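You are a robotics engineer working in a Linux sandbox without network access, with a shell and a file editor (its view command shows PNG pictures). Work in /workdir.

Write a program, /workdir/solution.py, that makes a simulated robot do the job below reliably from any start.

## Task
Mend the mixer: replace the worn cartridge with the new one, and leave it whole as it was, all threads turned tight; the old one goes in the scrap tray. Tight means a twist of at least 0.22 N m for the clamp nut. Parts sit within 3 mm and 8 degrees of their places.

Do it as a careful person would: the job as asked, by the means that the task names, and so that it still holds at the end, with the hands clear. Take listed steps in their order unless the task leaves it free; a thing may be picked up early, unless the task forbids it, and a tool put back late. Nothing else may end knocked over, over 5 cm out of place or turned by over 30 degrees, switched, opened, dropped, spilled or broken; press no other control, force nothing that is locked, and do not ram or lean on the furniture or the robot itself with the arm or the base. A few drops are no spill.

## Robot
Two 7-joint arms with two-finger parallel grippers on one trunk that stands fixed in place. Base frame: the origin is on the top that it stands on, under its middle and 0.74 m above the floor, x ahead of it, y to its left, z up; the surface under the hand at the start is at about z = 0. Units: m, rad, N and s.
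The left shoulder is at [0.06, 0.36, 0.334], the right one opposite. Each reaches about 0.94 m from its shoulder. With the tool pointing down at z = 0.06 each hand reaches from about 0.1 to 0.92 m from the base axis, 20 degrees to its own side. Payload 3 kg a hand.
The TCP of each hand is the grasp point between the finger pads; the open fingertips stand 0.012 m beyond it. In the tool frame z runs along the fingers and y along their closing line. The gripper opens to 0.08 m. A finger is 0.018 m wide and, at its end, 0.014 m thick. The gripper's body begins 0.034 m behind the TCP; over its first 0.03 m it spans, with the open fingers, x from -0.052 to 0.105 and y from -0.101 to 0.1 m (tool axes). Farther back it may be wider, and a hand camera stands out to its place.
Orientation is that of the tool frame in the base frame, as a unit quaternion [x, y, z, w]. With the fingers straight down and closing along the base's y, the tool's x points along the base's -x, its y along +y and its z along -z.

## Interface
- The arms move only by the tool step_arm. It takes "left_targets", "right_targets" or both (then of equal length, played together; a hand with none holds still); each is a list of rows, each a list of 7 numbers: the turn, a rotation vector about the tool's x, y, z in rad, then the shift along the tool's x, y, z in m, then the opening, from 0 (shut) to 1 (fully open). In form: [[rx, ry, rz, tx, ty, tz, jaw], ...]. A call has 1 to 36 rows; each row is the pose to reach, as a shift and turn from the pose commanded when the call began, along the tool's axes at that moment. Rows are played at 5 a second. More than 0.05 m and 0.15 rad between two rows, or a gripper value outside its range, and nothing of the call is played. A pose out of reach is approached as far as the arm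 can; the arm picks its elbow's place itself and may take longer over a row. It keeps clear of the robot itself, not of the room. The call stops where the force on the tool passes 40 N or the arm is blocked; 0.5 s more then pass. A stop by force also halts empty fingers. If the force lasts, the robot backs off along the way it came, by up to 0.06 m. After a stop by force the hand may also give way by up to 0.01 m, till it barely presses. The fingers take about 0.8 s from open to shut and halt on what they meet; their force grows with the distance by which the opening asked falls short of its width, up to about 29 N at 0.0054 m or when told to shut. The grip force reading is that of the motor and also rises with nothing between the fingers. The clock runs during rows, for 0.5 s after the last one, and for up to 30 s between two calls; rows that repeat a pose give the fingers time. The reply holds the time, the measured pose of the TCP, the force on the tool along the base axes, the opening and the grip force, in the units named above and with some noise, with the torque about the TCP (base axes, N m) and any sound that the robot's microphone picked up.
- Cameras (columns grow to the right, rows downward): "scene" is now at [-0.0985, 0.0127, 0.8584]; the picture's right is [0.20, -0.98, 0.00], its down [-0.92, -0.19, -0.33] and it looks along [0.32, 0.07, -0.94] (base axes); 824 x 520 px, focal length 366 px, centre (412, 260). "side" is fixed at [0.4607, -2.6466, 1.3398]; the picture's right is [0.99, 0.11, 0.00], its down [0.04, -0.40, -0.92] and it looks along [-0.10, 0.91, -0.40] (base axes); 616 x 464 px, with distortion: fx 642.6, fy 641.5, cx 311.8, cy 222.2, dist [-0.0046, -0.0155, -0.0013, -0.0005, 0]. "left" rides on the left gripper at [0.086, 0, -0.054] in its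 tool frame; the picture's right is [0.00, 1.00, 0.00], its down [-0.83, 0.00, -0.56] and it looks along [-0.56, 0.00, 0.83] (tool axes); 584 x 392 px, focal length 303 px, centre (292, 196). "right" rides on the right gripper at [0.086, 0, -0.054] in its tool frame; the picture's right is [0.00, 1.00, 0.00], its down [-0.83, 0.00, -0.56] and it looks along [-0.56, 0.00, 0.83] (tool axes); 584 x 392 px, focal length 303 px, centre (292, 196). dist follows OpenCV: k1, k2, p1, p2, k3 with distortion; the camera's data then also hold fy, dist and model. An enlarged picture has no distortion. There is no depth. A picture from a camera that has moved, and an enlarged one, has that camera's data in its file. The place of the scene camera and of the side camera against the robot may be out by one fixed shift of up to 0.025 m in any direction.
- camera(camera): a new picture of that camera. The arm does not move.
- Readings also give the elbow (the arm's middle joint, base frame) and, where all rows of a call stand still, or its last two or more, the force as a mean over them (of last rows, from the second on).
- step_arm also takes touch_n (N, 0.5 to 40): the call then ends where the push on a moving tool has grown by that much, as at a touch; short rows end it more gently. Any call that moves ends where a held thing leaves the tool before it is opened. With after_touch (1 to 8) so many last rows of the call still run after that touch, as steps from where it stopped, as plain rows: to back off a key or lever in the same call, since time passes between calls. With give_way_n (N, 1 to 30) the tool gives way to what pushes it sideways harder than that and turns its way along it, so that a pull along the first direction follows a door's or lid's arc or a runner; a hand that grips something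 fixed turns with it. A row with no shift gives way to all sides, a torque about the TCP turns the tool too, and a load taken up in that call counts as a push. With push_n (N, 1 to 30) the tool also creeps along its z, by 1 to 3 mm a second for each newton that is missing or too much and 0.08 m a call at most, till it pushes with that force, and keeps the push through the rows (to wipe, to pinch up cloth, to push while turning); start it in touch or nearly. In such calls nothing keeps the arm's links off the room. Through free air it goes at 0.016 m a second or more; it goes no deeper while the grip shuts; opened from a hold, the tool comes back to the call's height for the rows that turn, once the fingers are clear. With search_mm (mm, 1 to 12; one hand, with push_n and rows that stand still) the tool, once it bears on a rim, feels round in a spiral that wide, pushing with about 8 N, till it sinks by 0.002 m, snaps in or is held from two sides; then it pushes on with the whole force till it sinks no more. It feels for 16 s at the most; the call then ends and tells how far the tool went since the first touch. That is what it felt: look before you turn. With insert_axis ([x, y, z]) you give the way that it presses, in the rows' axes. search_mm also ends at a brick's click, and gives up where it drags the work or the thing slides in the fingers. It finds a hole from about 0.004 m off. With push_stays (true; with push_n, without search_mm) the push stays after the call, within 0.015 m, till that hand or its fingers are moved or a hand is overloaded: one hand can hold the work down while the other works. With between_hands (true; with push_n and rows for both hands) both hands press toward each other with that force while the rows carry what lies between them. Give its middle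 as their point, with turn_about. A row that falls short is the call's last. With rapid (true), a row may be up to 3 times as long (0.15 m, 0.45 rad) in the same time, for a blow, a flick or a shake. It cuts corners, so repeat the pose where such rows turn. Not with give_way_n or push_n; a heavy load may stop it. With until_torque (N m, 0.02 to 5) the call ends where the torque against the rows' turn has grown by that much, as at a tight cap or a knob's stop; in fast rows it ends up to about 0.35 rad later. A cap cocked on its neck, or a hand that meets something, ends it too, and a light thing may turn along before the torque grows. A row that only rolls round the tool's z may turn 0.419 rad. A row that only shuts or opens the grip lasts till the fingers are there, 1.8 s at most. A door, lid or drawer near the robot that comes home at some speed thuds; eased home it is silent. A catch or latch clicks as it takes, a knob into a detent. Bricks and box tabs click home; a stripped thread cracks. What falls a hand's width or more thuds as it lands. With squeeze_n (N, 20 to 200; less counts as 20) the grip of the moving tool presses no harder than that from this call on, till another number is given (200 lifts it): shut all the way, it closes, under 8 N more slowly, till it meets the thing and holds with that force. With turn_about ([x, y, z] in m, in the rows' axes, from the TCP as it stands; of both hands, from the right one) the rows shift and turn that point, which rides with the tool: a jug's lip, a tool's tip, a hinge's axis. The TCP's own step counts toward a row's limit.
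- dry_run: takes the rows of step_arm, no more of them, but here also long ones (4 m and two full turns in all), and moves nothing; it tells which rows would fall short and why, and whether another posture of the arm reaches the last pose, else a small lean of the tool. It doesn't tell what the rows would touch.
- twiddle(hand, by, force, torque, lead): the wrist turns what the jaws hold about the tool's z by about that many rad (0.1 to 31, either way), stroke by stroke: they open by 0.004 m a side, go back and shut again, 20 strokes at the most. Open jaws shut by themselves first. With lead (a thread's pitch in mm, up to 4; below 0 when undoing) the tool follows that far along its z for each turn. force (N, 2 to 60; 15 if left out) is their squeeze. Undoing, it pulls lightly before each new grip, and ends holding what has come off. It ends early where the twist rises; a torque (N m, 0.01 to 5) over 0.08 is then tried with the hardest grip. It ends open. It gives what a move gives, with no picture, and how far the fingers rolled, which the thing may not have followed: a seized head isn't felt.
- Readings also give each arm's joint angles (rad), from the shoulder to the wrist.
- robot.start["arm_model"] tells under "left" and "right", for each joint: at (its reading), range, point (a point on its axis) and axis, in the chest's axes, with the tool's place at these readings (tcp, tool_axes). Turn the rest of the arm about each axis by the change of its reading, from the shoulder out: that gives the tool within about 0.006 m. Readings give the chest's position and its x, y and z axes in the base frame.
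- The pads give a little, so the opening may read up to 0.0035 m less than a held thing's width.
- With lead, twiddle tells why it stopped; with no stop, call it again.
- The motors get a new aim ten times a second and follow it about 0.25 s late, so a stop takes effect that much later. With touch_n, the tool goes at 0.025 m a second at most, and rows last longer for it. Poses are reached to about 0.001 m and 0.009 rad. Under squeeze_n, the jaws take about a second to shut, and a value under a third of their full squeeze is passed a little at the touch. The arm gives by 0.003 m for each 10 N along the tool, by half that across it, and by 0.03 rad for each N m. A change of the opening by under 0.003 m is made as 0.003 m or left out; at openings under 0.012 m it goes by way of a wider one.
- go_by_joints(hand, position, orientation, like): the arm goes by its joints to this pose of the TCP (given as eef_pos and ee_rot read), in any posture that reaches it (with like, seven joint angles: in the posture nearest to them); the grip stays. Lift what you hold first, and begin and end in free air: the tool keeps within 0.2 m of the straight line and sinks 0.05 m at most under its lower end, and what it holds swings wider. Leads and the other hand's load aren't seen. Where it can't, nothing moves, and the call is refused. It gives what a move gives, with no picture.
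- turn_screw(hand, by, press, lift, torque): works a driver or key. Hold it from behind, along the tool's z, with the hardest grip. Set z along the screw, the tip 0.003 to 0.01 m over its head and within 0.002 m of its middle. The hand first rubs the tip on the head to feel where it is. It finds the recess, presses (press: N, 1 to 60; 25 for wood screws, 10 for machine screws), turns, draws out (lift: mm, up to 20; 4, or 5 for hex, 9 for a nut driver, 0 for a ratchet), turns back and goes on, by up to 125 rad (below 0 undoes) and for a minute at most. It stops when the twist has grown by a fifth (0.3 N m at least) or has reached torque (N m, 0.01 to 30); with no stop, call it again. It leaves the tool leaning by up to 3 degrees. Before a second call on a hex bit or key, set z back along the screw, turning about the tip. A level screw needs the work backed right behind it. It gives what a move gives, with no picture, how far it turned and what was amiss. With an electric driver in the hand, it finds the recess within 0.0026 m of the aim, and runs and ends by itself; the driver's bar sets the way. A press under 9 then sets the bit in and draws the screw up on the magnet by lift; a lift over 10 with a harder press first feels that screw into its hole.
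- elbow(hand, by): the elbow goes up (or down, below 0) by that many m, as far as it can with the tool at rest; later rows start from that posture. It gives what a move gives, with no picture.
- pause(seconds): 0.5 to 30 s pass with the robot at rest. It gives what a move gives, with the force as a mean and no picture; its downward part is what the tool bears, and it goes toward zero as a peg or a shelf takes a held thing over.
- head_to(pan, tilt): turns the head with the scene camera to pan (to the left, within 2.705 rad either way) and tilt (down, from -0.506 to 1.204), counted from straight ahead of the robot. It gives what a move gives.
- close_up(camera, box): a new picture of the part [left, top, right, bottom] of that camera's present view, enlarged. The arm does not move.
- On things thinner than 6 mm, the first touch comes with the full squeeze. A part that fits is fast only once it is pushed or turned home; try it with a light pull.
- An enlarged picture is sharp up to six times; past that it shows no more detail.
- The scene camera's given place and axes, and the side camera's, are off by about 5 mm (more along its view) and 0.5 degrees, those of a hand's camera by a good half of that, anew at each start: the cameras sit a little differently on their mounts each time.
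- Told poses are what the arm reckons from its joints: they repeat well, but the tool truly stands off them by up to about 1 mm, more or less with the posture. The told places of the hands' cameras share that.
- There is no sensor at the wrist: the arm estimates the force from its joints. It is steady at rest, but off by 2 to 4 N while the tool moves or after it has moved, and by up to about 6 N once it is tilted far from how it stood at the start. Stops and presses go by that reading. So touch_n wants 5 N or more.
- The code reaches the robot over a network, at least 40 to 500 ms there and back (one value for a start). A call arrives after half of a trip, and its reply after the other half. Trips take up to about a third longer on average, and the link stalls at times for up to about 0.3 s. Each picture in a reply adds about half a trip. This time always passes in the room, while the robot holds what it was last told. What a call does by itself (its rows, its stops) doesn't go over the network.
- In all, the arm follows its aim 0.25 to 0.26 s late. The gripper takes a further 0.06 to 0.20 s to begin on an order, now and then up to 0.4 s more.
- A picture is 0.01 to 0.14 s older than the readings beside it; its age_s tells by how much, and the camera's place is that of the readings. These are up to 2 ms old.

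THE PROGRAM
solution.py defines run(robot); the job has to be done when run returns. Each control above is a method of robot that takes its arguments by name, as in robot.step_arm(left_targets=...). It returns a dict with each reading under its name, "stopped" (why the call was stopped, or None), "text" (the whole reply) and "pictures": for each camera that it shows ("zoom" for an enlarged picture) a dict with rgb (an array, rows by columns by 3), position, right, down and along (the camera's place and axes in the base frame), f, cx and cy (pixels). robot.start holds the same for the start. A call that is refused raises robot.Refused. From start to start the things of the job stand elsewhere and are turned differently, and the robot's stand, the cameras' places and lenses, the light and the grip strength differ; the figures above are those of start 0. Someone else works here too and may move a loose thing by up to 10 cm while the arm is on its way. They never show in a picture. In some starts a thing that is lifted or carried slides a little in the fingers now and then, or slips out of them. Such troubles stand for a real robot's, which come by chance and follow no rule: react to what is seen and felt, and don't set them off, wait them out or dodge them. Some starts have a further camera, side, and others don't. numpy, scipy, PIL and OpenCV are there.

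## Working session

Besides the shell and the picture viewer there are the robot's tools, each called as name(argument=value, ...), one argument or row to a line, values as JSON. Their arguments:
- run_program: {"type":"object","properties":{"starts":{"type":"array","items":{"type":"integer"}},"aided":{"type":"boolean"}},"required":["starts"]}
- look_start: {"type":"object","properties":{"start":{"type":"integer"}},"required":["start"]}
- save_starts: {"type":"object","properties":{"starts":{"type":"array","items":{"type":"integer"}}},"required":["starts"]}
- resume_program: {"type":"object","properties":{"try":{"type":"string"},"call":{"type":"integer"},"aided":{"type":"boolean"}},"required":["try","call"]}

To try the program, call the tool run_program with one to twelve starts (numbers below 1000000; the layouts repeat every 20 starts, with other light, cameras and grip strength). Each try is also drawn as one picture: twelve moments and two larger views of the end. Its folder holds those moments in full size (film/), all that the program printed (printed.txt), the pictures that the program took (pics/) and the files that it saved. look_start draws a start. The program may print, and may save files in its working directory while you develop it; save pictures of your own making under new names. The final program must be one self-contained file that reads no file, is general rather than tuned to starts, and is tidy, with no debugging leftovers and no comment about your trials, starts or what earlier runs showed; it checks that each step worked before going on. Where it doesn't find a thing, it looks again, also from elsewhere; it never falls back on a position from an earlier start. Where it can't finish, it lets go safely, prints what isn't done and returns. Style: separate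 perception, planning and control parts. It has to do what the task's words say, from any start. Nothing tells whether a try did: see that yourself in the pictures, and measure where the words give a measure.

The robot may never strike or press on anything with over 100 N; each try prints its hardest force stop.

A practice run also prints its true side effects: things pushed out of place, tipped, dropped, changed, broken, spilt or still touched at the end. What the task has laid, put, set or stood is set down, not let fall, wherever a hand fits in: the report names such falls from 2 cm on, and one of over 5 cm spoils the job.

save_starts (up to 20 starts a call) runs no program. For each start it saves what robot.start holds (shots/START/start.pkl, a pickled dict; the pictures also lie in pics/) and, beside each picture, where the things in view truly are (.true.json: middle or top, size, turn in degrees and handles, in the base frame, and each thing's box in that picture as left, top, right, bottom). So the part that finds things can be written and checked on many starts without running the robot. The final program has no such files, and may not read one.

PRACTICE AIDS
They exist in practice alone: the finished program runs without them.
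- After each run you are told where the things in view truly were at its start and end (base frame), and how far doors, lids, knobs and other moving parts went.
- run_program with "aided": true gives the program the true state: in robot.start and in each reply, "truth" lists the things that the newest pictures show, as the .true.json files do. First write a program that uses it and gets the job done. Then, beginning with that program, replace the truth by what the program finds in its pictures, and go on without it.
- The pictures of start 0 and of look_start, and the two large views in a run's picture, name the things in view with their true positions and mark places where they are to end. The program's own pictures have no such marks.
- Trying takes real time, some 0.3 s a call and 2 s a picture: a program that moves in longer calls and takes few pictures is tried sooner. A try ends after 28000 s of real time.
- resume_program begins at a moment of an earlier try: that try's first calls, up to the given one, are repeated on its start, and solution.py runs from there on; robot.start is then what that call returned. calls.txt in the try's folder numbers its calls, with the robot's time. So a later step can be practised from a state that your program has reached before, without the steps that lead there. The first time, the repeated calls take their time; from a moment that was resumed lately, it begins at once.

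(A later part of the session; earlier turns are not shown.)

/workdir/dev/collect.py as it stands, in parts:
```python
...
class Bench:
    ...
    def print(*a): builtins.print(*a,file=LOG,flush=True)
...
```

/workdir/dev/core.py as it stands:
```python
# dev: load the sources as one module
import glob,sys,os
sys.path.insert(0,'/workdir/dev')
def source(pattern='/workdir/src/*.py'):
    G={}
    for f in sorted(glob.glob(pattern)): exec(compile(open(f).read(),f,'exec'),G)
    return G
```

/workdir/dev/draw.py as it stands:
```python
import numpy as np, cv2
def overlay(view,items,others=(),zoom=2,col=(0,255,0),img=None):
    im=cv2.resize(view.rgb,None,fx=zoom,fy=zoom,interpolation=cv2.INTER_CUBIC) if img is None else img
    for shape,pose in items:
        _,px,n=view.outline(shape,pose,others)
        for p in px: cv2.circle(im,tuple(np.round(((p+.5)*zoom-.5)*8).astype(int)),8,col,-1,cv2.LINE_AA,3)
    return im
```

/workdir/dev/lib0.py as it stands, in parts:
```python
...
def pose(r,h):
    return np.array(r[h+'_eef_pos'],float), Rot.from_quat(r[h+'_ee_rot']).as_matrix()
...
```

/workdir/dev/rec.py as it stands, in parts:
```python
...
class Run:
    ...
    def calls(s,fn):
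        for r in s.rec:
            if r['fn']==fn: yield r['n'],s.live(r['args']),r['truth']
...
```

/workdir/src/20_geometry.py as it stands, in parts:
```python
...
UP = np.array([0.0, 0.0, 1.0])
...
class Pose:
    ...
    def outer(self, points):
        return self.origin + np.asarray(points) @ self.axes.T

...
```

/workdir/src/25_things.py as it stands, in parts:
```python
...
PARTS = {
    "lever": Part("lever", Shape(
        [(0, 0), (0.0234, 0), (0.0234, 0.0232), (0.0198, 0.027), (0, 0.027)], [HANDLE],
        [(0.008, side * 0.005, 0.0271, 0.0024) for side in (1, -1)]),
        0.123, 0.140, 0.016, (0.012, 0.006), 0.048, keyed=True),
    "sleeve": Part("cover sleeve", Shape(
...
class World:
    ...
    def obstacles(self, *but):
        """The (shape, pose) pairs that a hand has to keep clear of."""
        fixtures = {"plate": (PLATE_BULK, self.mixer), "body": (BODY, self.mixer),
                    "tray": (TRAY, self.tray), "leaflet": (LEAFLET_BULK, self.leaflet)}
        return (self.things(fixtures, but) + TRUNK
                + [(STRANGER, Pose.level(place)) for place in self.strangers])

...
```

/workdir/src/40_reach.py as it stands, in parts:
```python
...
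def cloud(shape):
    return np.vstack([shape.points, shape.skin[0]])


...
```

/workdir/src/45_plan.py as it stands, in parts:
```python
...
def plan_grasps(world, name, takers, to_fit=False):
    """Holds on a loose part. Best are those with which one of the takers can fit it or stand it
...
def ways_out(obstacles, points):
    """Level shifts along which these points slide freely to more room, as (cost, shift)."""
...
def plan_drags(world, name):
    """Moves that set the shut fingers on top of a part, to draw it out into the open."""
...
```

```bash
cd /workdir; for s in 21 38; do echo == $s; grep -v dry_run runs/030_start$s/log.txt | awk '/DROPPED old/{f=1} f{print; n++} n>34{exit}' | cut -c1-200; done
```

```text
== 21
 252  559.4      DROPPED old [215.2  -3.8 163.8]
 252  559.4      !! go (dropped for practice)
 252  559.4  > recover
 254  562.3  > scrap
 254  562.3    > survey
 258  569.6      = find_tray m0.64(0.64,0.96,1.00) [ 102.3 -130.2    0. ] true [0.101, -0.131, 0.004]
 258  569.6    > pick_up old
 258  569.6      > hunt old [215.2  -3.8 163.8]
 261  577.9        = go right [215.2  -3.8 240. ] twist,pitch,roll [-24.  -0.   0.] q 1.21 -0.35 -0.05
 262  577.9        = find_anywhere old m0.48 [136.   0.  21.] t90 | m0.48 [136.   0.  21.] t90 | m0.34 [182.  94.  88.] t32 TRUE [0.17, 0.013, 0.017] 90
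 262  577.9        > inspect old [170.1   9.3  19.1]
 264  585.1          = go right [170.1   9.3 130.2] twist,pitch,roll [ 6. -0.  0.] q 1.16 -0.06 0.12
 265  585.1          = examine old 1 m0.48 at[136.    0.5  20.2] tilt 90 ERR~[-0.  -3.3  1.7] (true tilt 90)
 267  590.5          = go right [188.4   2.1 153.7] twist,pitch,roll [-87.  -0.   0.] q 1.26 -0.14 -0.03
 268  590.5          = examine old 2 m0.50 at[136.1   1.9  17. ] tilt 90 ERR~[ 0.1 -2.  -1.5] (true tilt 90)
 268  590.5        = inspect at[136.   2.  17.] tilt 90 ERR~[ 0.  -1.9 -1.5] (true tilt 90)
 268  590.5      !! go no hand gets there
 268  590.5      > draw_out old
 268  590.5        !! go no hand gets there
 268  590.5  > recover
 269  595.7  > scrap
 269  595.7    > survey
 273  604.3      = find_tray m0.63(0.63,0.95,1.00) [ 102.3 -130.3    0. ] true [0.101, -0.131, 0.004]
 273  604.3    > pick_up old
 273  604.3      > inspect old [170.   11.1  15.5]
 276  613.7        = go right [170.   11.1 130.2] twist,pitch,roll [28. -0.  0.] q 0.86 -0.06 0.43
 277  613.7        = examine old 1 m0.58 at[135.9   2.2  17. ] tilt 90 ERR~[ 0.1 -2.1 -1.6] (true tilt 90)
 279  620.5        = go right [205.4  46.2 140.4] twist,pitch,roll [-65.  -0.   0.] q 0.85 0.03 0.38
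 280  620.5        = examine old 2 m0.56 at[136.6   2.2  17.6] tilt 89 ERR~[ 0.7 -2.1 -0.4] (true tilt 90)
 280  620.5      = inspect at[136.2   2.   17.6] tilt 89 ERR~[ 0.3 -2.3 -0.4] (true tilt 90)
 280  620.5      !! go no hand gets there
 280  620.5      > draw_out old
 280  620.5        !! go no hand gets there
 280  620.5  > recover
 282  630.4  > scrap
== 38
 168  400.2      DROPPED old [293.2  16.6 163.5]
 168  400.2      !! go (dropped for practice)
 168  400.2  > recover
 170  403.3  > scrap
 170  403.3    > survey
 174  411.0      = find_tray m0.61(0.61,0.81,1.00) [ 279.6 -115.1    0. ] true [0.279, -0.115, 0.004]
 174  411.0    > pick_up old
 174  411.0      > hunt old [293.2  16.6 163.5]
 177  420.1        = go right [293.2  16.6 240. ] twist,pitch,roll [36. -0. -0.] q 0.83 -0.18 0.19
 178  420.1        = find_anywhere old m0.50 [345. -49.  21.] t90 | m0.50 [345. -49.  21.] t90 | m0.32 [278.  93.  98.] t28 TRUE [0.312, -0.04, 0.019] 90
 178  420.1        > inspect old [311.2 -39.8  19.1]
 180  426.8          = go right [311.2 -39.8 130.2] twist,pitch,roll [ 7. -0.  0.] q 0.81 -0.00 0.10
 181  426.8          = examine old 1 m0.53 at[346.9 -49.1  17.3] tilt 90 ERR~[ 0.6 -1.  -3.2] (true tilt 90)
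 183  434.8          = go right [312.6 -41.  110.8] twist,pitch,roll [97. -0.  0.] q 0.73 0.06 0.17
 184  434.8          = examine old 2 m0.35 at[346.9 -49.1  16.8] tilt 89 ERR~[ 0.5 -1.3 -3.2] (true tilt 90)
 187  447.1          = go right [312.4 -41.3 110.8] twist,pitch,roll [-83.  -0.   0.] q 0.81 0.06 0.09
 188  447.1          = examine old 3 m0.36 at[346.7 -49.5  16.9] tilt 90 ERR~[ 0.4 -1.2 -3.6] (true tilt 90)
 188  447.1        = inspect None
 188  447.1        > inspect old [266.4  79.9 129.2]
 190  455.8          = go right [266.4  79.9 210. ] twist,pitch,roll [-25.  -0.   0.] q 0.84 -0.00 0.29
 191  455.8          = examine old 1 m0.24 at[278.6  95.3  99.6] tilt 31 ERR~[-35.3 117.  110.7] (true tilt 90)
 193  462.1          = go right [276.7  77.  239.7] twist,pitch,roll [64. -0.  0.] q 0.77 -0.05 0.34
 194  462.1          = examine old 2 m0.18 at[286.5  96.7  90.8] tilt 29 ERR~[-43.8 135.8 101.9] (true tilt 90)
 194  462.1        = inspect None
 194  462.1        > survey
 198  472.1          = find_tray m0.61(0.61,0.81,1.00) [ 279.6 -115.1    0. ] true [0.279, -0.115, 0.004]
 199  472.1        = find_anywhere old m0.55 [345. -50.  21.] t90 | m0.55 [345. -50.  21.] t90 | m0.37 [285. 101.  96.] t30 TRUE [0.312, -0.04, 0.019] 90
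 199  472.1        > inspect old [266.3  99.4 125.3]
 202  485.6          = go right [266.3  99.4 210. ] twist,pitch,roll [21. -0.  0.] q 0.87 0.04 0.28
 203  485.6          = examine old 1 m0.29 at[279.9  99.7  96. ] tilt 31 ERR~[-47.6 128.2 106.5] (true tilt 90)
 205  492.2          = go right [264.4  88.2 235.5] twist,pitch,roll [-70.  -0.   0.] q 0.86 -0.03 0.28
 206  492.2          = examine old 2 m0.20 at[285.6  95.6  99.9] tilt 20 ERR~[-23.2 124.8 114.3] (true tilt 90 stale)
 206  492.2        = inspect None
 206  492.2        = find_anywhere old m0.42 [345. -49.  21.] t90 | m0.42 [345. -49.  21.] t90 | m0.35 [281. 105. 100.] t31 TRUE [0.312, -0.04, 0.019] 90
 208  499.9        = go right [442.1 100.  240. ] twist,pitch,roll [-40.  -0.   0.] q 0.84 0.25 0.04
```

```bash
cd /workdir && grep -v dry_run runs/030_start35/log.txt | awk '/DROPPED sleeve/{f=1} f{print; n++} n>50{exit}' | cut -c1-200; cat dev/t_why.py dev/t_show.py
```

```text
  59  131.5      DROPPED sleeve [302.4 169.8 183.9]
  59  131.5      !! go (dropped for practice)
  59  131.5  > recover
  61  134.9  > set_aside sleeve
  61  134.9    > hunt sleeve [302.4 169.8 183.9]
  63  137.2      = go right [302.4 169.8 240. ] twist,pitch,roll [-25.  -0.   0.] q 0.56 0.25 0.61
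  64  137.2      = find_anywhere sleeve m0.30 [208. 209.  42.] t180 | m0.25 [  3. 275.  27.] t90 | m0.24 [230. 154.  99.] t31 TRUE [0.244, 0.155, 0.122] 36
  64  137.2      > inspect sleeve [208.1 209.2  26. ]
  66  145.3        = go right [309.7 251.3 191. ] twist,pitch,roll [-45.  -0.   0.] q 0.67 0.57 0.59
  67  145.3        = examine sleeve 1 m0.27 at[223.  208.3  37. ] tilt 90 ERR~[-21.4  37.3 -85. ] (true tilt 36)
  69  152.6        = go right [262.6 192.3 222. ] twist,pitch,roll [-110.   -0.    0.] q 0.39 0.38 0.88
  70  152.6        = examine sleeve 2 m0.20 at[217.9 216.4  34.1] tilt 96 ERR~[-26.   45.5 -89.7] (true tilt 36)
  70  152.6      = inspect None
  70  152.6      > inspect sleeve [  3.  290.6  27. ]
  72  159.9        = go right [144.5 149.2 231. ] twist,pitch,roll [-54.  -0.   0.] q 0.46 0.07 0.95
  73  159.9        = examine sleeve 1 m0.24 at[-10.  293.3  35.8] tilt 110 ERR~[-256.1  123.4  -91.7] (true tilt 36)
  79  172.5        = go right [-82.8 207.7 185.3] twist,pitch,roll [59. -0.  0.] q 0.72 0.72 1.20
  80  172.5        = examine sleeve 2 m0.19 at[ -4.4 291.6  36.3] tilt 111 ERR~[-250.7  121.9  -91.6] (true tilt 36)
  80  172.5      = inspect None
  80  172.5      > inspect sleeve [237.2 150.2 112.4]
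  95  186.5        = go right [237.2 150.2 248.5] twist,pitch,roll [ 3. -0.  0.] q -0.15 0.79 1.56
  96  186.5        = examine sleeve 1 m0.22 at[234.3 151.8 100.2] tilt 10 ERR~[-7.3 -4.3 -6.1] (true tilt 36)
  96  186.5      = inspect None
  96  186.5      > survey
 100  199.5        = find_tray m0.54(0.54,0.97,1.00) [ 127.6 -105.1    0. ] true [0.128, -0.104, 0.004]
 101  199.5      = find_anywhere sleeve m0.41 [279. 168.  27.] t90 | m0.38 [231. 150. 117.] t23 | m0.26 [-62. 352.  27.] t91 TRUE [0.244, 0.155, 0.122] 36
 101  199.5      > inspect sleeve [293.9 173.4  27. ]
 104  217.7        = go right [322.2 145.2 201. ] twist,pitch,roll [-72.  -0.   0.] q -0.17 1.18 1.55
 105  217.7        = examine sleeve 1 m0.26 at[260.5 177.7  35.6] tilt 110 ERR~[ 31.6  23.2 -91.8] (true tilt 36)
 107  225.4        = go right [353.4 100.4 205.2] twist,pitch,roll [12. -0.  0.] q -0.33 0.98 1.51
 108  225.4        = examine sleeve 2 m0.26 at[250.5 167.3  37.3] tilt 91 ERR~[ 22.5  12.2 -85. ] (true tilt 36)
 113  243.5        = go left [368.  209.3 212. ] twist,pitch,roll [-41.  -0.   0.] q 0.34 -0.44 0.13
 115  246.6        = go left [342.  149.8 290. ] twist,pitch,roll [-53.  -0.   0.] q 0.47 -0.57 0.17
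 119  254.2        = go left [232.   39.8 290. ] twist,pitch,roll [62. -0.  0.] q 0.37 -0.67 0.69
 123  263.0        = go left [251.1 103.6 240. ] twist,pitch,roll [-104.   -0.   -0.] q 0.90 -0.60 0.04
 124  263.0        = calibrate [ 1.3 -1.7 -1.7] [ 4.6  0.7 -4.9] mixer [232.  149.8   0. ] -180.0 at[232.  149.8  88. ] tilt 0 ERR~[-12.   -5.2 -18. ] (true tilt 36)
 126  268.1        = go left [376.4 167.2 212. ] twist,pitch,roll [-59.  -0.   0.] q 0.49 -0.34 0.06
 127  268.1        = examine sleeve 3 m0.22 at[263.6 155.6  41.8] tilt 111 ERR~[ 34.5   0.7 -86. ] (true tilt 36)
 127  268.1      = inspect None
 127  268.1      > inspect sleeve [237.3 152.1 131.9]
 133  288.4        = go right [237.3 152.1 248.5] twist,pitch,roll [26. -0.  0.] q -0.14 0.82 1.56
 134  288.4        = examine sleeve 1 m0.22 at[231.9 148.  113.2] tilt 21 ERR~[-6.4 -6.1  6.1] (true tilt 36)
 134  288.4      = inspect None
 134  288.4      > inspect sleeve [-78.3 351.9  27. ]
 194  288.4        !! go no hand gets there
 194  288.4      = find_anywhere sleeve m0.44 [220. 144. 141.] t22 | m0.42 [-63. 348.  27.] t91 | m0.40 [-63. 352.  27.] t91 TRUE [0.244, 0.155, 0.122] 36
 194  288.4      > inspect sleeve [224.9 147.4 155.4]
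 196  325.7        = go right [224.9 147.4 248.5] twist,pitch,roll [27. -0.  0.] q -0.16 0.82 1.58
 197  325.7        = examine sleeve 1 m0.25 at[232.  150.3  87.6] tilt 1 ERR~[-12.1  -5.1 -18.4] (true tilt 36)
 199  334.2        = go right [231.9 149.9 213.6] twist,pitch,roll [-64.  -0.   0.] q -0.12 1.10 1.58
 200  334.2        = examine sleeve 2 m0.10 at[229.5 154.4  97.8] tilt 29 ERR~[ -7.3  -3.4 -10.2] (true tilt 36)
from rec import *
import collections
r=Run(sys.argv[1]); N=int(sys.argv[2])
for n,a,truth in r.calls('plan_grasps'):
    if n==N:
        w,name,takers=a[:3]
        print(name,takers,a[3:]); 
        for k,p in w.loose.items(): print(k,p.origin*1000,np.degrees(p.tilt).round(),np.degrees(p.heading).round())
        print('mixer',w.mixer.origin*1000,'tray',w.tray.origin*1000,'leaflet',w.leaflet.origin*1000,'str',w.strangers)
        import time; t=time.time(); ms=list(plan_grasps(*a)); print(len(ms),'moves',time.time()-t)
        for m in ms[:10]: print(m.side,m.tool.origin*1000,np.degrees(stance_of(m.side,m.tool)[3:]).round(),m.opening)
        pose=w.loose[name]; C=collections.Counter(); obstacles=w.obstacles(name)
        names={id(v.shape):k for k,v in PARTS.items()}; names.update({id(v):k for k,v in G.items() if isinstance(v,Shape)})
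        for cost,tool in slanted_holds(name,pose):
            if tool.outer(hand_corners())[:,2].min()<TOUCHING: C['low']+=1; continue
            held=tool.inverse()@pose
            if not layings(name,held): C['nolay']+=1; continue
            for side in SHOULDERS:
                if strain(side,tool)==np.inf: C['reach']+=1; continue
                o=finger_room(name)[1]
                if not can_close(name,pose,tool,o): C['close']+=1; continue
                pts=tool.outer(corridor(o))
                g=gaps(obstacles,pts)
                bad=tuple(names.get(id(obstacles[i][0])) for i in np.flatnonzero(g<TOUCHING))
                C[('hit',)+bad+(('floor',) if pts[:,2].min()<TOUCHING else ())]+=1
        print(C); break
from rec import *
from draw import overlay; from mont import mont
r=Run(sys.argv[1]); N=[int(x) for x in sys.argv[2:]]; ims=[]; L=[]
for n,a,truth in r.calls('find_anywhere'):
    if n in N:
        v,w,name,scr=a; w.bench=np.ones((len(MAP_X),len(MAP_Y)),bool); f=find_anywhere(v,w,name,scr)
        ims.append(overlay(v,[(PARTS[name].shape,s.pose) for s in f[:3]]+[(LEAFLET,w.leaflet)],scr)); L.append('any %d'%n)
for n,a,truth in r.calls('examine'):
    if n in N:
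        m,p=examine(*a); ims.append(overlay(a[0][-1],[(PARTS[a[2]].shape,p[-1])],a[4])); L.append('ex %d m%.2f'%(n,m))
mont(ims,'/tmp/o.png',2,900,L)
```

```bash
cd /workdir/dev && cat rec.py | head -40; python3 t_why.py 030_start21 268; python3 t_show.py 030_start35 64 96 194 197
```

```text
# dev: load recorded perception calls
import pickle,json,glob,os,numpy as np,sys
from PIL import Image
sys.path.insert(0,'/workdir/dev')
from core import source
G=source(); globals().update({k:v for k,v in G.items() if not k.startswith('__')})
np.set_printoptions(suppress=True,precision=1,linewidth=200)
class Run:
    def __init__(s,name):
        s.d='/workdir/runs/'+name; s.rec=pickle.load(open(s.d+'/rec.pkl','rb'))
        s.pics=[(f[:-5]+'.png',json.load(open(f))) for f in sorted(glob.glob(s.d+'/pics/*zoom.json'))]
    def pic(s,origin,centre,focal,n):
        c=[(i,f,j) for i,(f,j) in enumerate(s.pics) if np.abs(np.array(j['position'])-origin).max()<2e-4 and abs(j['cx']-.5-centre[0])<.11 and abs(j['cy']-.5-centre[1])<.11 and abs(j['f']-focal)<.11]
        assert c,'no pic'
        i,f,j=c[0]; return dict(j,rgb=np.array(Image.open(f).convert('RGB'))),f
    def live(s,x,n=0):
        if isinstance(x,tuple) and x and isinstance(x[0],str):
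            if x[0]=='Pose': return Pose(x[1],x[2])
            if x[0]=='View':
                p,f=s.pic(x[1],x[2],x[3],n); v=View(p); v.camera=s.live(x[4]); v.told=s.live(x[5]); v.file=f; return v
            if x[0]=='World': return World(**{k:s.live(v) for k,v in x[1].items()})
            if x[0]=='Shape':
                if isinstance(x[1],float): return fingers(round(x[1],4))
                return PARTS[x[1]].shape if x[1] in PARTS else G[x[1]]
        if isinstance(x,dict): return {k:s.live(v) for k,v in x.items()}
        if isinstance(x,list): return [s.live(v) for v in x]
        return x
    def calls(s,fn):
        for r in s.rec:
            if r['fn']==fn: yield r['n'],s.live(r['args']),r['truth']
def true_pose(n,truth):
    t=truth.get(n)
    if not t or 'centre' not in t or t['tilt']>8: return None
    h=np.radians(t['yaw']-90)
    return Pose.level(np.array([*t['centre'][:2],t['foot_top_z'][0]])-unit(h)*{'lever':.0298,'new':.0015,'old':.0015}.get(n,0),h)
old ['left'] [False]
new [174.8 -28.8  -0.1] 0.0 -112.0
lever [239.2 231.9   0.1] 1.0 -170.0
sleeve [261.9 319.9   0.3] 1.0 -7.0
nut [239.4 -19.6  -0. ] 0.0 -166.0
ring [ 399.8 -200.3   -0.1] 0.0 -170.0
old [136.   2.  17.] 90.0 -73.0
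mixer [182.2 100.1   0. ] tray [ 102.3 -130.2    0. ] leaflet [311.1 122.7   5.4] str []
0 moves 1.7144989967346191
Counter({'low': 764, ('hit', 'new', 'PLATE_BULK', 'BODY'): 163, 'close': 113, 'reach': 68, ('hit', 'new', 'PLATE_BULK', 'BODY', 'MAST'): 67, ('hit', 'new', 'BODY'): 30, ('hit', 'new', 'PLATE_BULK', 'BODY', 'LEAFLET_BULK'): 25, ('hit', 'new', 'nut', 'PLATE_BULK', 'BODY', 'LEAFLET_BULK'): 22})
```

View /tmp/o.png

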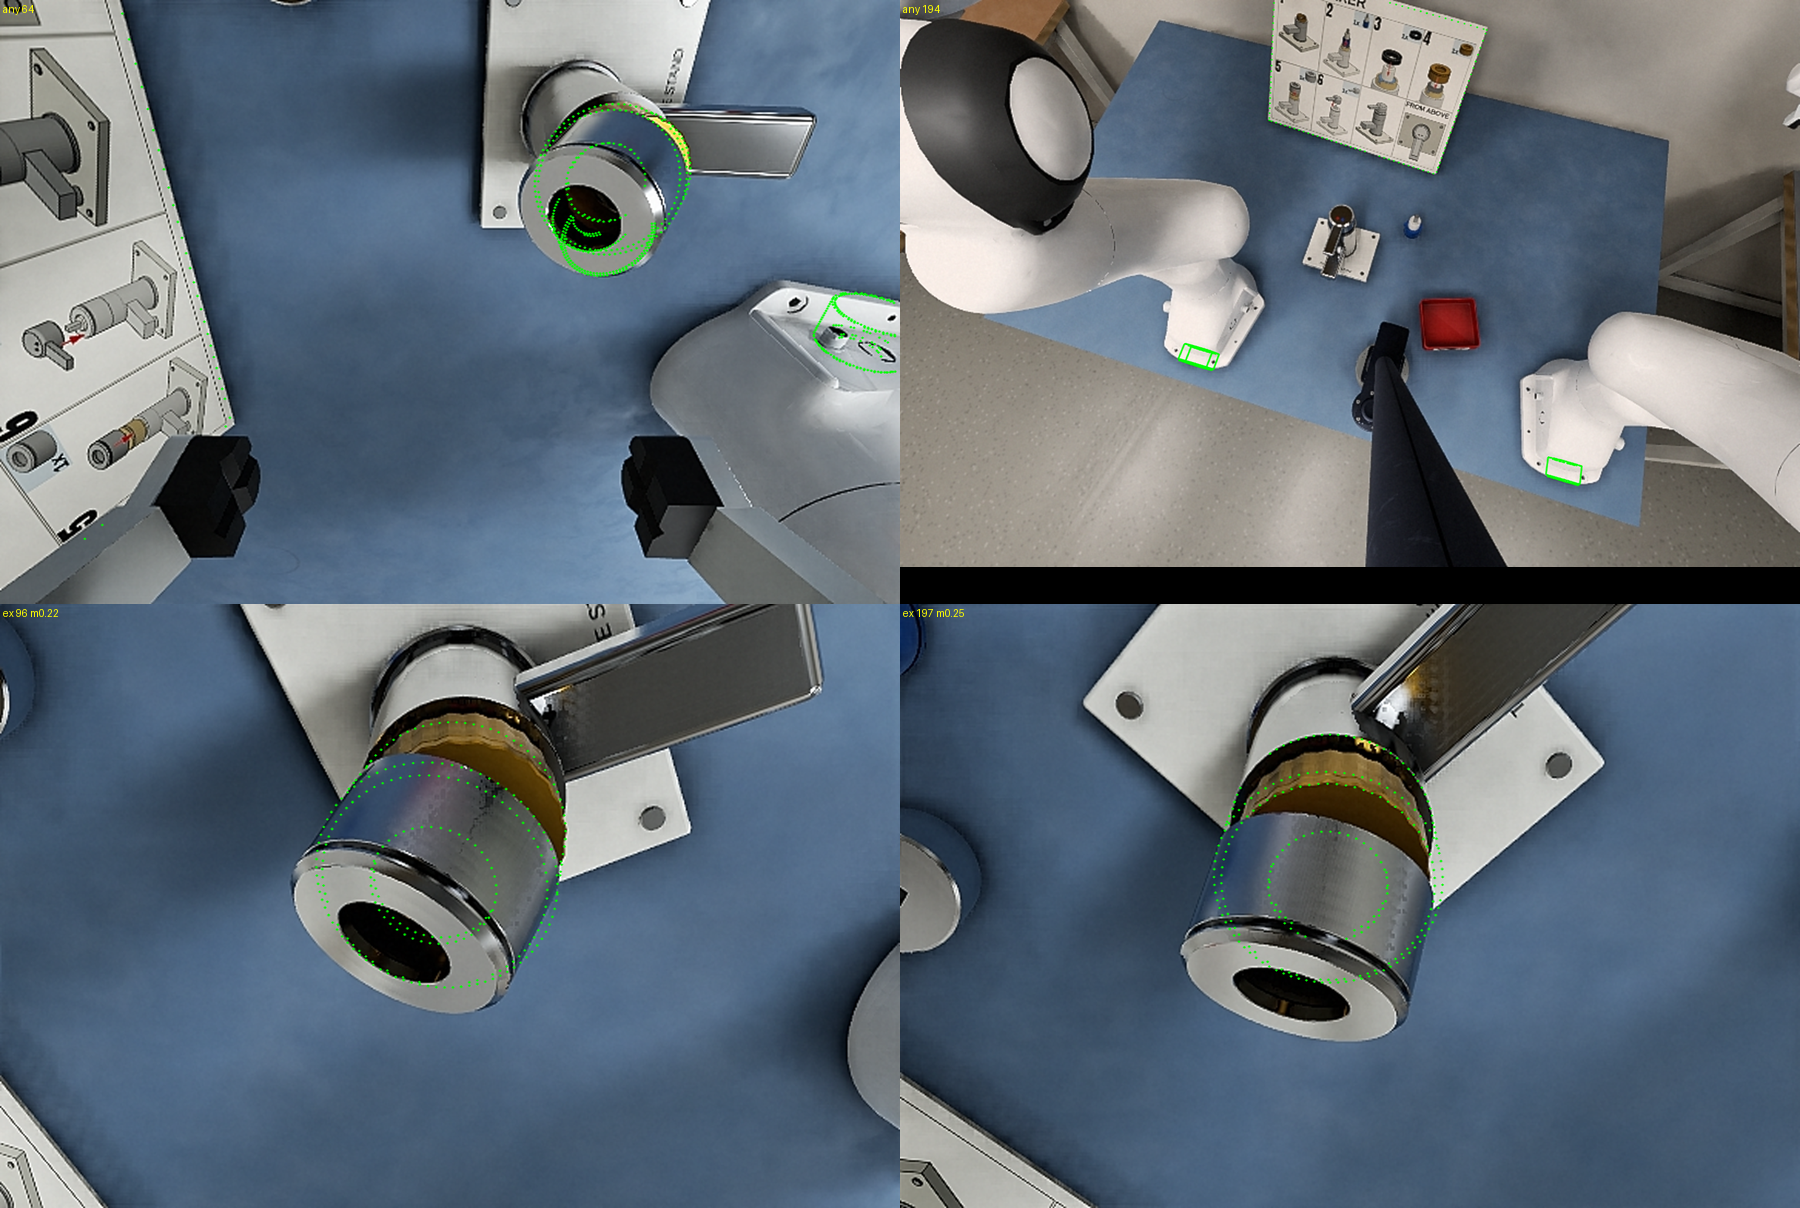

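```bash
cd /workdir && grep -v dry_run runs/030_start38/log.txt | awk '/nowhere/{f=1} f{print; n++} n>24{exit}' | cut -c1-190; cd dev; N=$(grep -m1 'no hand gets' ../runs/030_start38/log.txt | awk '{print $1}'); python3 - <<'E'
from rec import *
r=Run('030_start38'); print([ (x['n'],x['fn']) for x in r.rec if x['fn'].startswith('plan')][-12:])
E
python3 t_show.py 030_start38 181 184 188; cat ../src/35_search.py
```

```text
 230  537.1        !! hunt the worn cartridge is nowhere to be seen
 230  537.1  > recover
 231  541.2  > scrap
 231  541.2    > survey
 235  547.7      = find_tray m0.60(0.60,0.81,1.00) [ 279.4 -115.1    0. ] true [0.279, -0.115, 0.004]
 235  547.7    > pick_up old
 235  547.7      > hunt old [293.2  16.6 163.5]
 238  556.6        = go right [293.2  16.6 240. ] twist,pitch,roll [36. -0. -0.] q 0.51 -0.20 0.51
 239  556.6        = find_anywhere old m0.52 [345. -49.  21.] t90 | m0.52 [345. -49.  21.] t90 | m0.32 [278.  93.  98.] t28 TRUE [0.312, -0.04, 0.019] 90
 239  556.6        > inspect old [311.1 -39.9  19.1]
 241  563.2          = go right [311.1 -39.9 130.2] twist,pitch,roll [ 7. -0.  0.] q 0.49 -0.01 0.42
 242  563.2          = examine old 1 m0.56 at[347.  -49.3  17.4] tilt 90 ERR~[ 0.7 -1.2 -3.2] (true tilt 90)
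 244  571.2          = go right [312.7 -41.2 110.8] twist,pitch,roll [97. -0.  0.] q 0.42 0.07 0.46
 245  571.2          = examine old 2 m0.38 at[346.9 -49.2  17. ] tilt 89 ERR~[ 0.6 -1.4 -3.1] (true tilt 90)
 245  571.2        = inspect at[346.8 -49.2  17. ] tilt 89 ERR~[ 0.4 -1.4 -3.1] (true tilt 90)
 245  571.2      !! go no hand gets there
 245  571.2      > draw_out old
 247  582.0        > unwind
 249  586.4          . go_by_joints   [329.8 -46.5 329.7] [0.1, -0.2, 0.0] q 0.84 -0.4 0.02
 251  589.8        = go right [330.6 -45.5  46.3] twist,pitch,roll [-18.  -0.   0.] q 0.87 0.03 -0.01
 254  596.0        . step_arm {'touch_n': 7.0} TOUCH [331.2 -46.1  50.3] [-0.2, 1.3, 0.9] q 0.86 0.28 -0.0
 256  603.3      > inspect old [253.2 -16.9  15.9]
 258  604.9        = go right [253.2 -16.9 130.2] twist,pitch,roll [-7. -0.  0.] q 1.01 -0.03 0.05
 259  604.9        = examine old 1 m0.47 at[279.5 -23.1  19.8] tilt 89 ERR~[-0.7 -2.6 -0.2] (true tilt 90)
 261  610.7        = go right [226.8  -6.9 153.8] twist,pitch,roll [87. -0.  0.] q 0.89 -0.12 0.25
[(394, 'plan_grasps'), (394, 'plan_drags'), (414, 'plan_grasps'), (414, 'plan_drags'), (434, 'plan_grasps'), (434, 'plan_drags'), (474, 'plan_grasps'), (474, 'plan_drags'), (494, 'plan_grasps'), (494, 'plan_drags'), (514, 'plan_grasps'), (514, 'plan_drags')]
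def colour_support(view, shape, pose, others=(), offsets=np.zeros((1, 3))):
    """For each offset of the shape, how well the picture has its colours (0 to 1)."""
    patches = view.skin(shape, pose, others)
    shares = [sample(view.colours[colour], view.project(thinned(points, 40) + offsets[:, None]))
              .mean(1) for colour, points in patches.items()]
    weights = [np.sqrt(len(points)) for points in patches.values()]
    return np.average(shares, 0, weights) if shares else np.full(len(offsets), 0.5)


def thinned(rows, most):
    return rows[::max(1, len(rows) // most)]


@dataclass
class Sighting:
    pose: Pose
    edges: float    # how well the picture bears out its edges, 0 to 1
    colour: float   # and its colours
    shown: float    # the share of its outline that is in the picture and not hidden

    @property
    def merit(self):
        return self.edges * min(1.0, 0.15 + 1.1 * self.colour) * min(1.0, 0.2 + 1.3 * self.shown)


def rate(view, shape, pose, others=()):
    outline = pose.outer(shape.outline(pose.inner(view.camera.origin))[0])
    shown = view.frames(view.project(outline)) & ~view.hidden(outline, others)
    return Sighting(pose, edge_support(view, shape, pose, others)[0],
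                    float(colour_support(view, shape, pose, others)[0]),
                    shown.sum() / max(len(shown), 1))


def sweep(view, shape, pose, plane, reach, step, others=()):
    """Slide the shape over a plane (two axes, as columns). Gives the best score and pose."""
    points, _, normals = view.outline(shape, pose, others)
    if len(points) < 12:
        return -1.0, pose
    steps = np.arange(-round(reach / step), round(reach / step) + 1) * step
    offsets = lattice(steps, steps) @ plane.T
    pixels = view.project(pose.outer(thinned(points, 130)) + offsets[:, None])
    edges = sample(view.soft_edges(0.6 * step * view.scale(pose.origin)), pixels)
    scores = (edges * doubled(thinned(normals, 130))).sum(2).mean(1)
    scores += 0.5 * colour_support(view, shape, pose, others, offsets)
    return scores.max(), pose.shifted(offsets[scores.argmax()])


def settle(view, shape, pose, doubt, frame=np.eye(3), others=(), slack=0.001):
    """Move the shape onto its edges. doubt: of its shift along the frame's axes and its turn
    about them."""
    middle = pose.outer(shape.middle)

    def moved(numbers):
        return pose.turned(frame @ numbers[3:], middle).shifted(frame @ numbers[:3])

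    spans = np.geomspace(max(2.5, slack * view.scale(middle)), 1.5, 4)
    return moved(fit_edges([(view, shape, moved)], doubt, spans, others))


def slide(view, shape, pose, way, reach, doubt, frame=np.eye(3), others=()):
    """The sighting of a shape that can hardly have moved but along one line."""
    _, pose = sweep(view, shape, pose, np.column_stack([way, 0 * way]), reach, 0.001, others)
    return rate(view, shape, settle(view, shape, pose, doubt, frame, others), others)


def reconcile(views, shape, pose, doubt, others):
    """The shape's pose as each of several views has it. They agree on its turn, but on its place
    only as well as the arm knows where it held the camera."""
    middle = pose.outer(shape.middle)

    def moved(index, numbers):
        shift = numbers[:3] + numbers[6:].reshape(-1, 3)[index]
        return pose.turned(numbers[3:6], middle).shifted(shift)

    spans = np.geomspace(max(2.5, 0.003 * views[-1].scale(middle)), 1.5, 6)
    numbers = fit_edges([(view, shape, partial(moved, index)) for index, view in enumerate(views)],
                        [*doubt, *[0.0007, 0.0007, 0.0003] * len(views)], spans, others)
    return [moved(index, numbers) for index in range(len(views))]


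def search(view, shape, guesses, reach, doubt, frame=np.eye(3), others=(), step=0.003, swing=0.0):
    """The best sightings of a shape near the guessed poses, best first. It is slid along the
    frame's first two axes by up to reach, and swung a little about the third."""
    plane = frame[:, :2]
    rough = sorted((sweep(view, shape, guess, plane, reach, step, others) for guess in guesses),
                   key=lambda found: -found[0])
    sightings = []
    for _, pose in rough[:6]:
        swung = [pose.turned(angle * frame[:, 2], pose.outer(shape.middle))
                 for angle in np.unique(swing * np.linspace(-1, 1, 5))]
        _, pose = max((sweep(view, shape, start, plane, 1.4 * step, step / 3, others)
                       for start in swung), key=lambda found: found[0])
        pose = settle(view, shape, pose, doubt, frame, others, step / 3)
        sightings.append(rate(view, shape, pose, others))
    return sorted(sightings, key=lambda sighting: -sighting.merit)


MAP_CELL = 0.004
MAP_X, MAP_Y = np.arange(-0.2, 0.9, MAP_CELL), np.arange(-0.8, 0.8, MAP_CELL)


def top_map(view, image, height=0.0):
    """An image of the view as it lies on a level plane, by x and y."""
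    pixels = view.project(lattice(MAP_X, MAP_Y, [height]))
    return sample(np.float32(image), pixels).reshape(len(MAP_X), len(MAP_Y))


def cover(view, things, margin=2):
    """The pixels that these (shape, pose) pairs take up."""
    mask = np.zeros(view.rgb.shape[:2], np.uint8)
    for shape, pose in things:
        clouds = [np.vstack([points for points, _ in block.edges(0.02)]) for block in shape.blocks]
        clouds += [np.vstack([radius * unit(spread(0.0, 2 * np.pi, 0.4)) + height * UP
                              for radius, height in side]) for side in shape.sides]
        for cloud in clouds:
            placed = pose.outer(cloud)
            pixels = view.project(placed[view.camera.inner(placed)[:, 2] > 0.02])
            if len(pixels) > 2:
                cv2.fillConvexPoly(mask, cv2.convexHull(np.rint(pixels).astype(np.int32)), 1)
    return cv2.dilate(mask, np.ones((2 * margin + 1,) * 2, np.uint8)).astype(bool)


def blobs(view, image, height, radius, count, region=1.0):
    """Places at this height where the image has a patch of about this radius, best first."""
    patches = top_map(view, image, height) * np.float32(region)
    size = radius / MAP_CELL
    score = (cv2.GaussianBlur(patches, (0, 0), 0.6 * size)
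             - 0.9 * cv2.GaussianBlur(patches, (0, 0), 1.8 * size))
    rows, columns = np.nonzero((score == ndimage.maximum_filter(score, int(2 * size)))
                               & (score > 0.04))
    order = np.argsort(-score[rows, columns])[:count]
    return [np.array([MAP_X[rows[i]], MAP_Y[columns[i]], 0.0]) for i in order]
```

View /tmp/o.png

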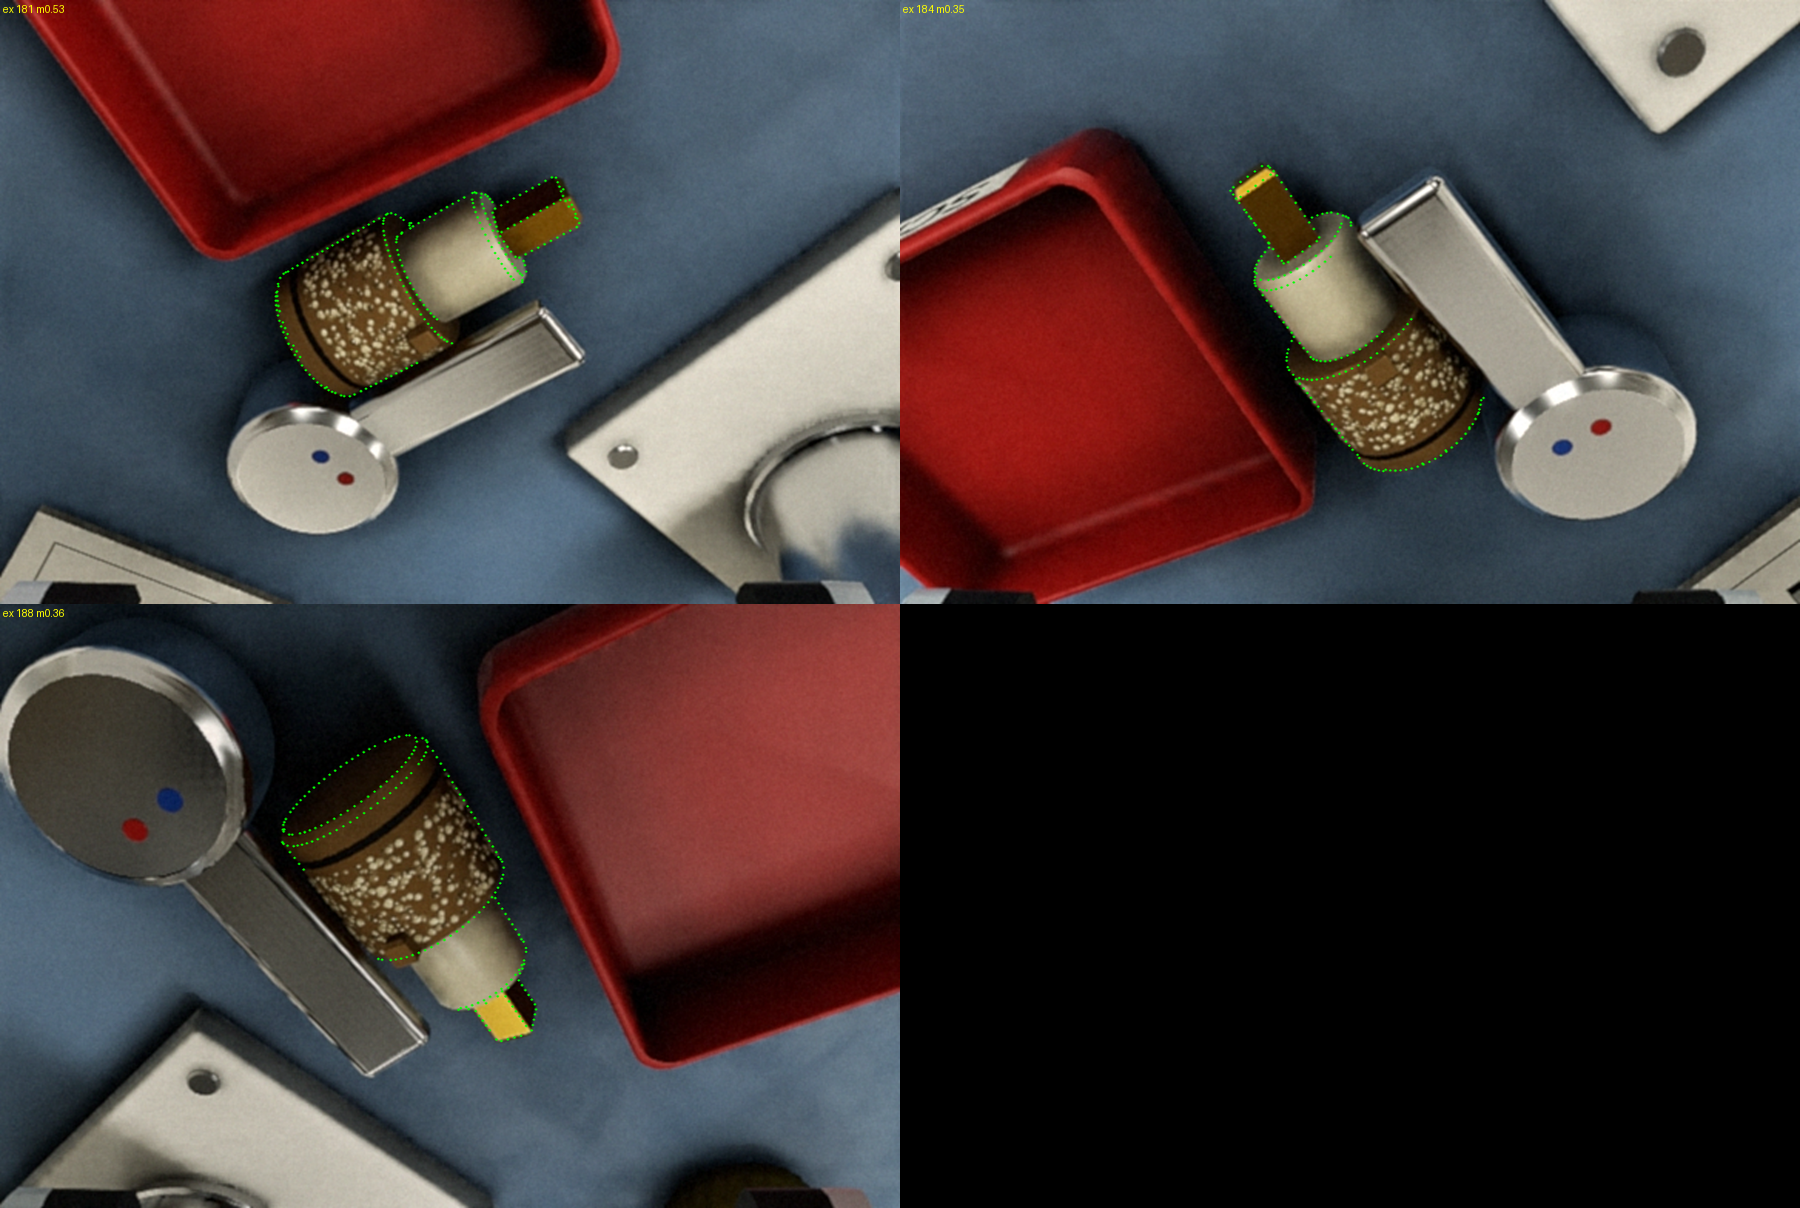

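```bash
cd /workdir/dev && python3 t_why.py 030_start38 394; cat > t_why2.py <<'E'
from rec import *
import time
r=Run(sys.argv[1]); N=int(sys.argv[2])
for n,a,truth in r.calls('plan_grasps'):
    if n==N:
        w,name,takers=a[:3]; pose=w.loose[name]; pts=cloud(PARTS[name].shape)
        print('ways',[(round(c,2),s*1000) for c,s in ways_out(w.obstacles(name),pose.outer(pts[::3])+.002*UP)])
        for k in list(w.loose):
            if k!=name:
                w2=replace(w,loose={x:p for x,p in w.loose.items() if x!=k})
                print('without',k,next(plan_grasps(w2,name,takers),None) is not None, next(plan_drags(w2,name),None) is not None)
        w2=replace(w,loose={name:pose}); print('alone',next(plan_grasps(w2,name,takers),None) is not None, next(plan_drags(w2,name),None) is not None)
        break
E
python3 t_why2.py 030_start38 394;  python3 t_why2.py 030_start21 268; sed -n 1,94p ../src/25_things.py
```

```text
old ['right', 'left'] [False]
new [106.1 106.5   0. ] 0.0 -120.0
lever [379.5 -19.4  -0.2] 0.0 -175.0
sleeve [279.4 240.    0.1] 0.0 -178.0
nut [159.8 -20.   -0.1] 0.0 -20.0
ring [ 419.3 -137.1    0. ] 1.0 -4.0
old [280.7 -21.5  17.4] 90.0 -105.0
mixer [282.1 100.    0. ] tray [ 279.5 -115.6    0. ] leaflet [425.8 138.4   5.5] str []
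0 moves 1.3354525566101074
Counter({'low': 760, ('hit', 'BODY'): 198, 'close': 107, 'reach': 94, ('hit', 'nut', 'BODY', 'MAST'): 50, ('hit', 'BODY', 'MAST'): 24, ('hit', 'lever', 'BODY'): 15, ('hit', 'nut', 'BODY'): 8})
ways []
without new False False
without lever False True
without sleeve False False
without nut False True
without ring False False
alone False True
ways [(np.float64(-0.27), array([-80.,   0.,   0.])), (np.float64(-0.85), array([-73.9, -30.6,   0. ]))]
without new False True
without lever False False
without sleeve False False
without nut False False
without ring False False
alone False True
@dataclass(frozen=True)
class Part:
    """A part of the mixer. Heights count from its foot; its x points along its handle or tab."""
    title: str
    shape: Shape
    seat: float          # height of its foot in the whole mixer
    entry: float         # height of its foot where it meets what it is fitted over
    grip: float          # where the TCP holds it along its axis
    waists: tuple        # and where from other directions
    width: float         # how wide it is there
    topple: float = 0.7  # the tilt from which it surely drops back on its foot
    keyed: bool = False  # its x must point along the spout

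    @property
    def radius(self):
        return self.shape.profile[:, 0].max()

    @property
    def height(self):
        return self.shape.high[2]

    def lowest(self, pose):
        return pose.outer(self.shape.points)[:, 2].min()


def cartridge(side, shoulder, stem):
    return Shape([(0, 0), (0.016, 0), (0.0175, 0.0016), (0.0175, 0.0319), (0.012, 0.0319),
                  (0.012, 0.0523), (0.0108, 0.054), (0, 0.054)], [STEM, TAB],
                 tints=((0.031, side), (0.032, shoulder), (0.0545, "grey"), (1.0, stem)), spacing=0.0015)


STEM = Block((-0.0045, -0.0045, 0.054), (0.0045, 0.0045, 0.0705))
TAB = Block((0.0165, -0.0026, 0.0265), (0.0207, 0.0026, 0.0315))
HANDLE = Block((0.018, -0.0093, 0.0205), (0.0825, 0.0093, 0.0262), lean=-0.133)
PARTS = {
    "lever": Part("lever", Shape(
        [(0, 0), (0.0234, 0), (0.0234, 0.0232), (0.0198, 0.027), (0, 0.027)], [HANDLE],
        [(0.008, side * 0.005, 0.0271, 0.0024) for side in (1, -1)]),
        0.123, 0.140, 0.016, (0.012, 0.006), 0.048, keyed=True),
    "sleeve": Part("cover sleeve", Shape(
        [(0.0254, 0), (0.027, 0), (0.027, 0.03), (0.025, 0.032), (0.014, 0.032), (0.014, 0.029),
         (0.0254, 0.029)]), 0.088, 0.116, 0.018, (0.016, 0.008), 0.054),
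    "nut": Part("clamp nut", Shape(
        [(0.0213, 0), (0.0238, 0), (0.0238, 0.0218), (0.013, 0.022), (0.013, 0.019),
         (0.0213, 0.019)], tints=((1.0, "brass"),)), 0.092, 0.111, 0.0145, (0.011, 0.005), 0.048),
    "ring": Part("pressure ring", Shape(
        [(0.0129, 0), (0.0185, 0), (0.0185, 0.01), (0.0129, 0.01)], tints=((1.0, "black"),),
        spacing=0.0015), 0.100, 0.123, 0.0145, (0.005, 0.008), 0.037),
    "old": Part("worn cartridge", cartridge("furred", "brass", "brass"),
                0.068, 0.100, 0.049, (0.046, 0.05), 0.024, topple=0.3),
    "new": Part("new cartridge", cartridge("blue", "blue", "grey"),
                0.068, 0.100, 0.049, (0.046, 0.05), 0.024, topple=0.3, keyed=True),
}

STEM_ALONE, TAB_ALONE = (Shape(blocks=[block], spacing=0.0008) for block in (STEM, TAB))
STACK = ("ring", "nut", "sleeve", "lever")   # what sits over the cartridge, lowest first

PLATE_TOP, TRAY_FLOOR, TRAY_RIM = 0.010, 0.004, 0.028
SCREWS = [(x, y, 0.0112, 0.0045) for x in (-0.038, 0.05) for y in (-0.058, 0.058)]
PLATE_FACE = Block((-0.0502, -0.0702, 0.0085), (0.0625, 0.0702, 0.0085))
SPOUT = Block((0.02, -0.0154, 0.0546), (0.0972, 0.0154, 0.0652), lean=-0.149)
PLATE = Shape(blocks=[PLATE_FACE], marks=SCREWS, tints=((1.0, "pale"),), spacing=0.003)
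BODY = Shape([(0, 0.01), (0.0267, 0.01), (0.0267, 0.088), (0.0208, 0.088), (0.0208, 0.1),
              (0.0178, 0.1), (0.0178, 0.068), (0, 0.068)], [SPOUT],
             tints=((0.0885, "chrome"), (1.0, "brass")))
WHOLE_MIXER = Shape(
    [(0, 0.01), (0.0267, 0.01), (0.027, 0.118), (0.0235, 0.12), (0.0235, 0.1468), (0.0198, 0.15),
     (0, 0.15)],
    [PLATE_FACE, SPOUT, Block((0.018, -0.0098, 0.144), (0.0825, 0.0098, 0.1492), lean=-0.133)],
    SCREWS, tints=((0.009, "pale"), (1.0, "chrome")), spacing=0.004)
TRAY = Shape(blocks=[Block((-0.055, -0.05, 0), (0.055, 0.05, TRAY_FLOOR))]
             + [Block((x, -0.05, 0), (x + 0.003, 0.05, TRAY_RIM)) for x in (-0.055, 0.052)]
             + [Block((-0.055, y, 0), (0.055, y + 0.003, TRAY_RIM)) for y in (-0.05, 0.047)],
             tints=((1.0, "red"),), spacing=0.006)
LEAFLET = Shape(blocks=[Block((-0.08, -0.21, 0.133), (0.22, 0.21, 0.134), lean=-1.083)],
                tints=((1.0, "pale"),), spacing=0.012)

# What stands in the hands' way, where that is more than what the pictures show of it
PLATE_BULK = Shape(blocks=[Block((-0.051, -0.071, 0), (0.063, 0.071, PLATE_TOP))], spacing=0.05)
LEAFLET_BULK = Shape(blocks=[Block((-0.058, -0.22, 0.089), (0.247, 0.22, 0.15), lean=-1.083),
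                             Block((0.14, -0.22, 0), (0.2, 0.22, 0.24)),
                             Block((0, -0.22, 0), (0.2, 0.22, 0.01))], spacing=0.05)
STRANGER = Shape([(0, 0), (0.035, 0), (0.035, 0.072), (0, 0.072)], spacing=0.02)
MAST = Shape([(0, 0), (0.05, 0), (0.05, 0.9), (0, 0.9)], spacing=0.02)
ARM_COLUMN = Shape([(0, 0), (0.095, 0), (0.095, 0.22), (0.13, 0.22), (0.13, 0.45), (0, 0.45)],
                   spacing=0.02)
SHOULDERS = {"left": np.array([0.06, 0.36, 0.0]), "right": np.array([0.06, -0.36, 0.0])}
TRUNK = [(MAST, Pose.level([0, 0, 0]))] + [(ARM_COLUMN, Pose.level(at)) for at in SHOULDERS.values()]


# The hand, in the tool frame
HAND_CAMERA = np.array([0.086, 0.0, -0.054])
HAND = Shape(blocks=[Block((-0.022, -0.104, -0.06), (0.022, 0.104, -0.034)),
                     Block((-0.032, -0.104, -0.12), (0.032, 0.104, -0.06)),
```

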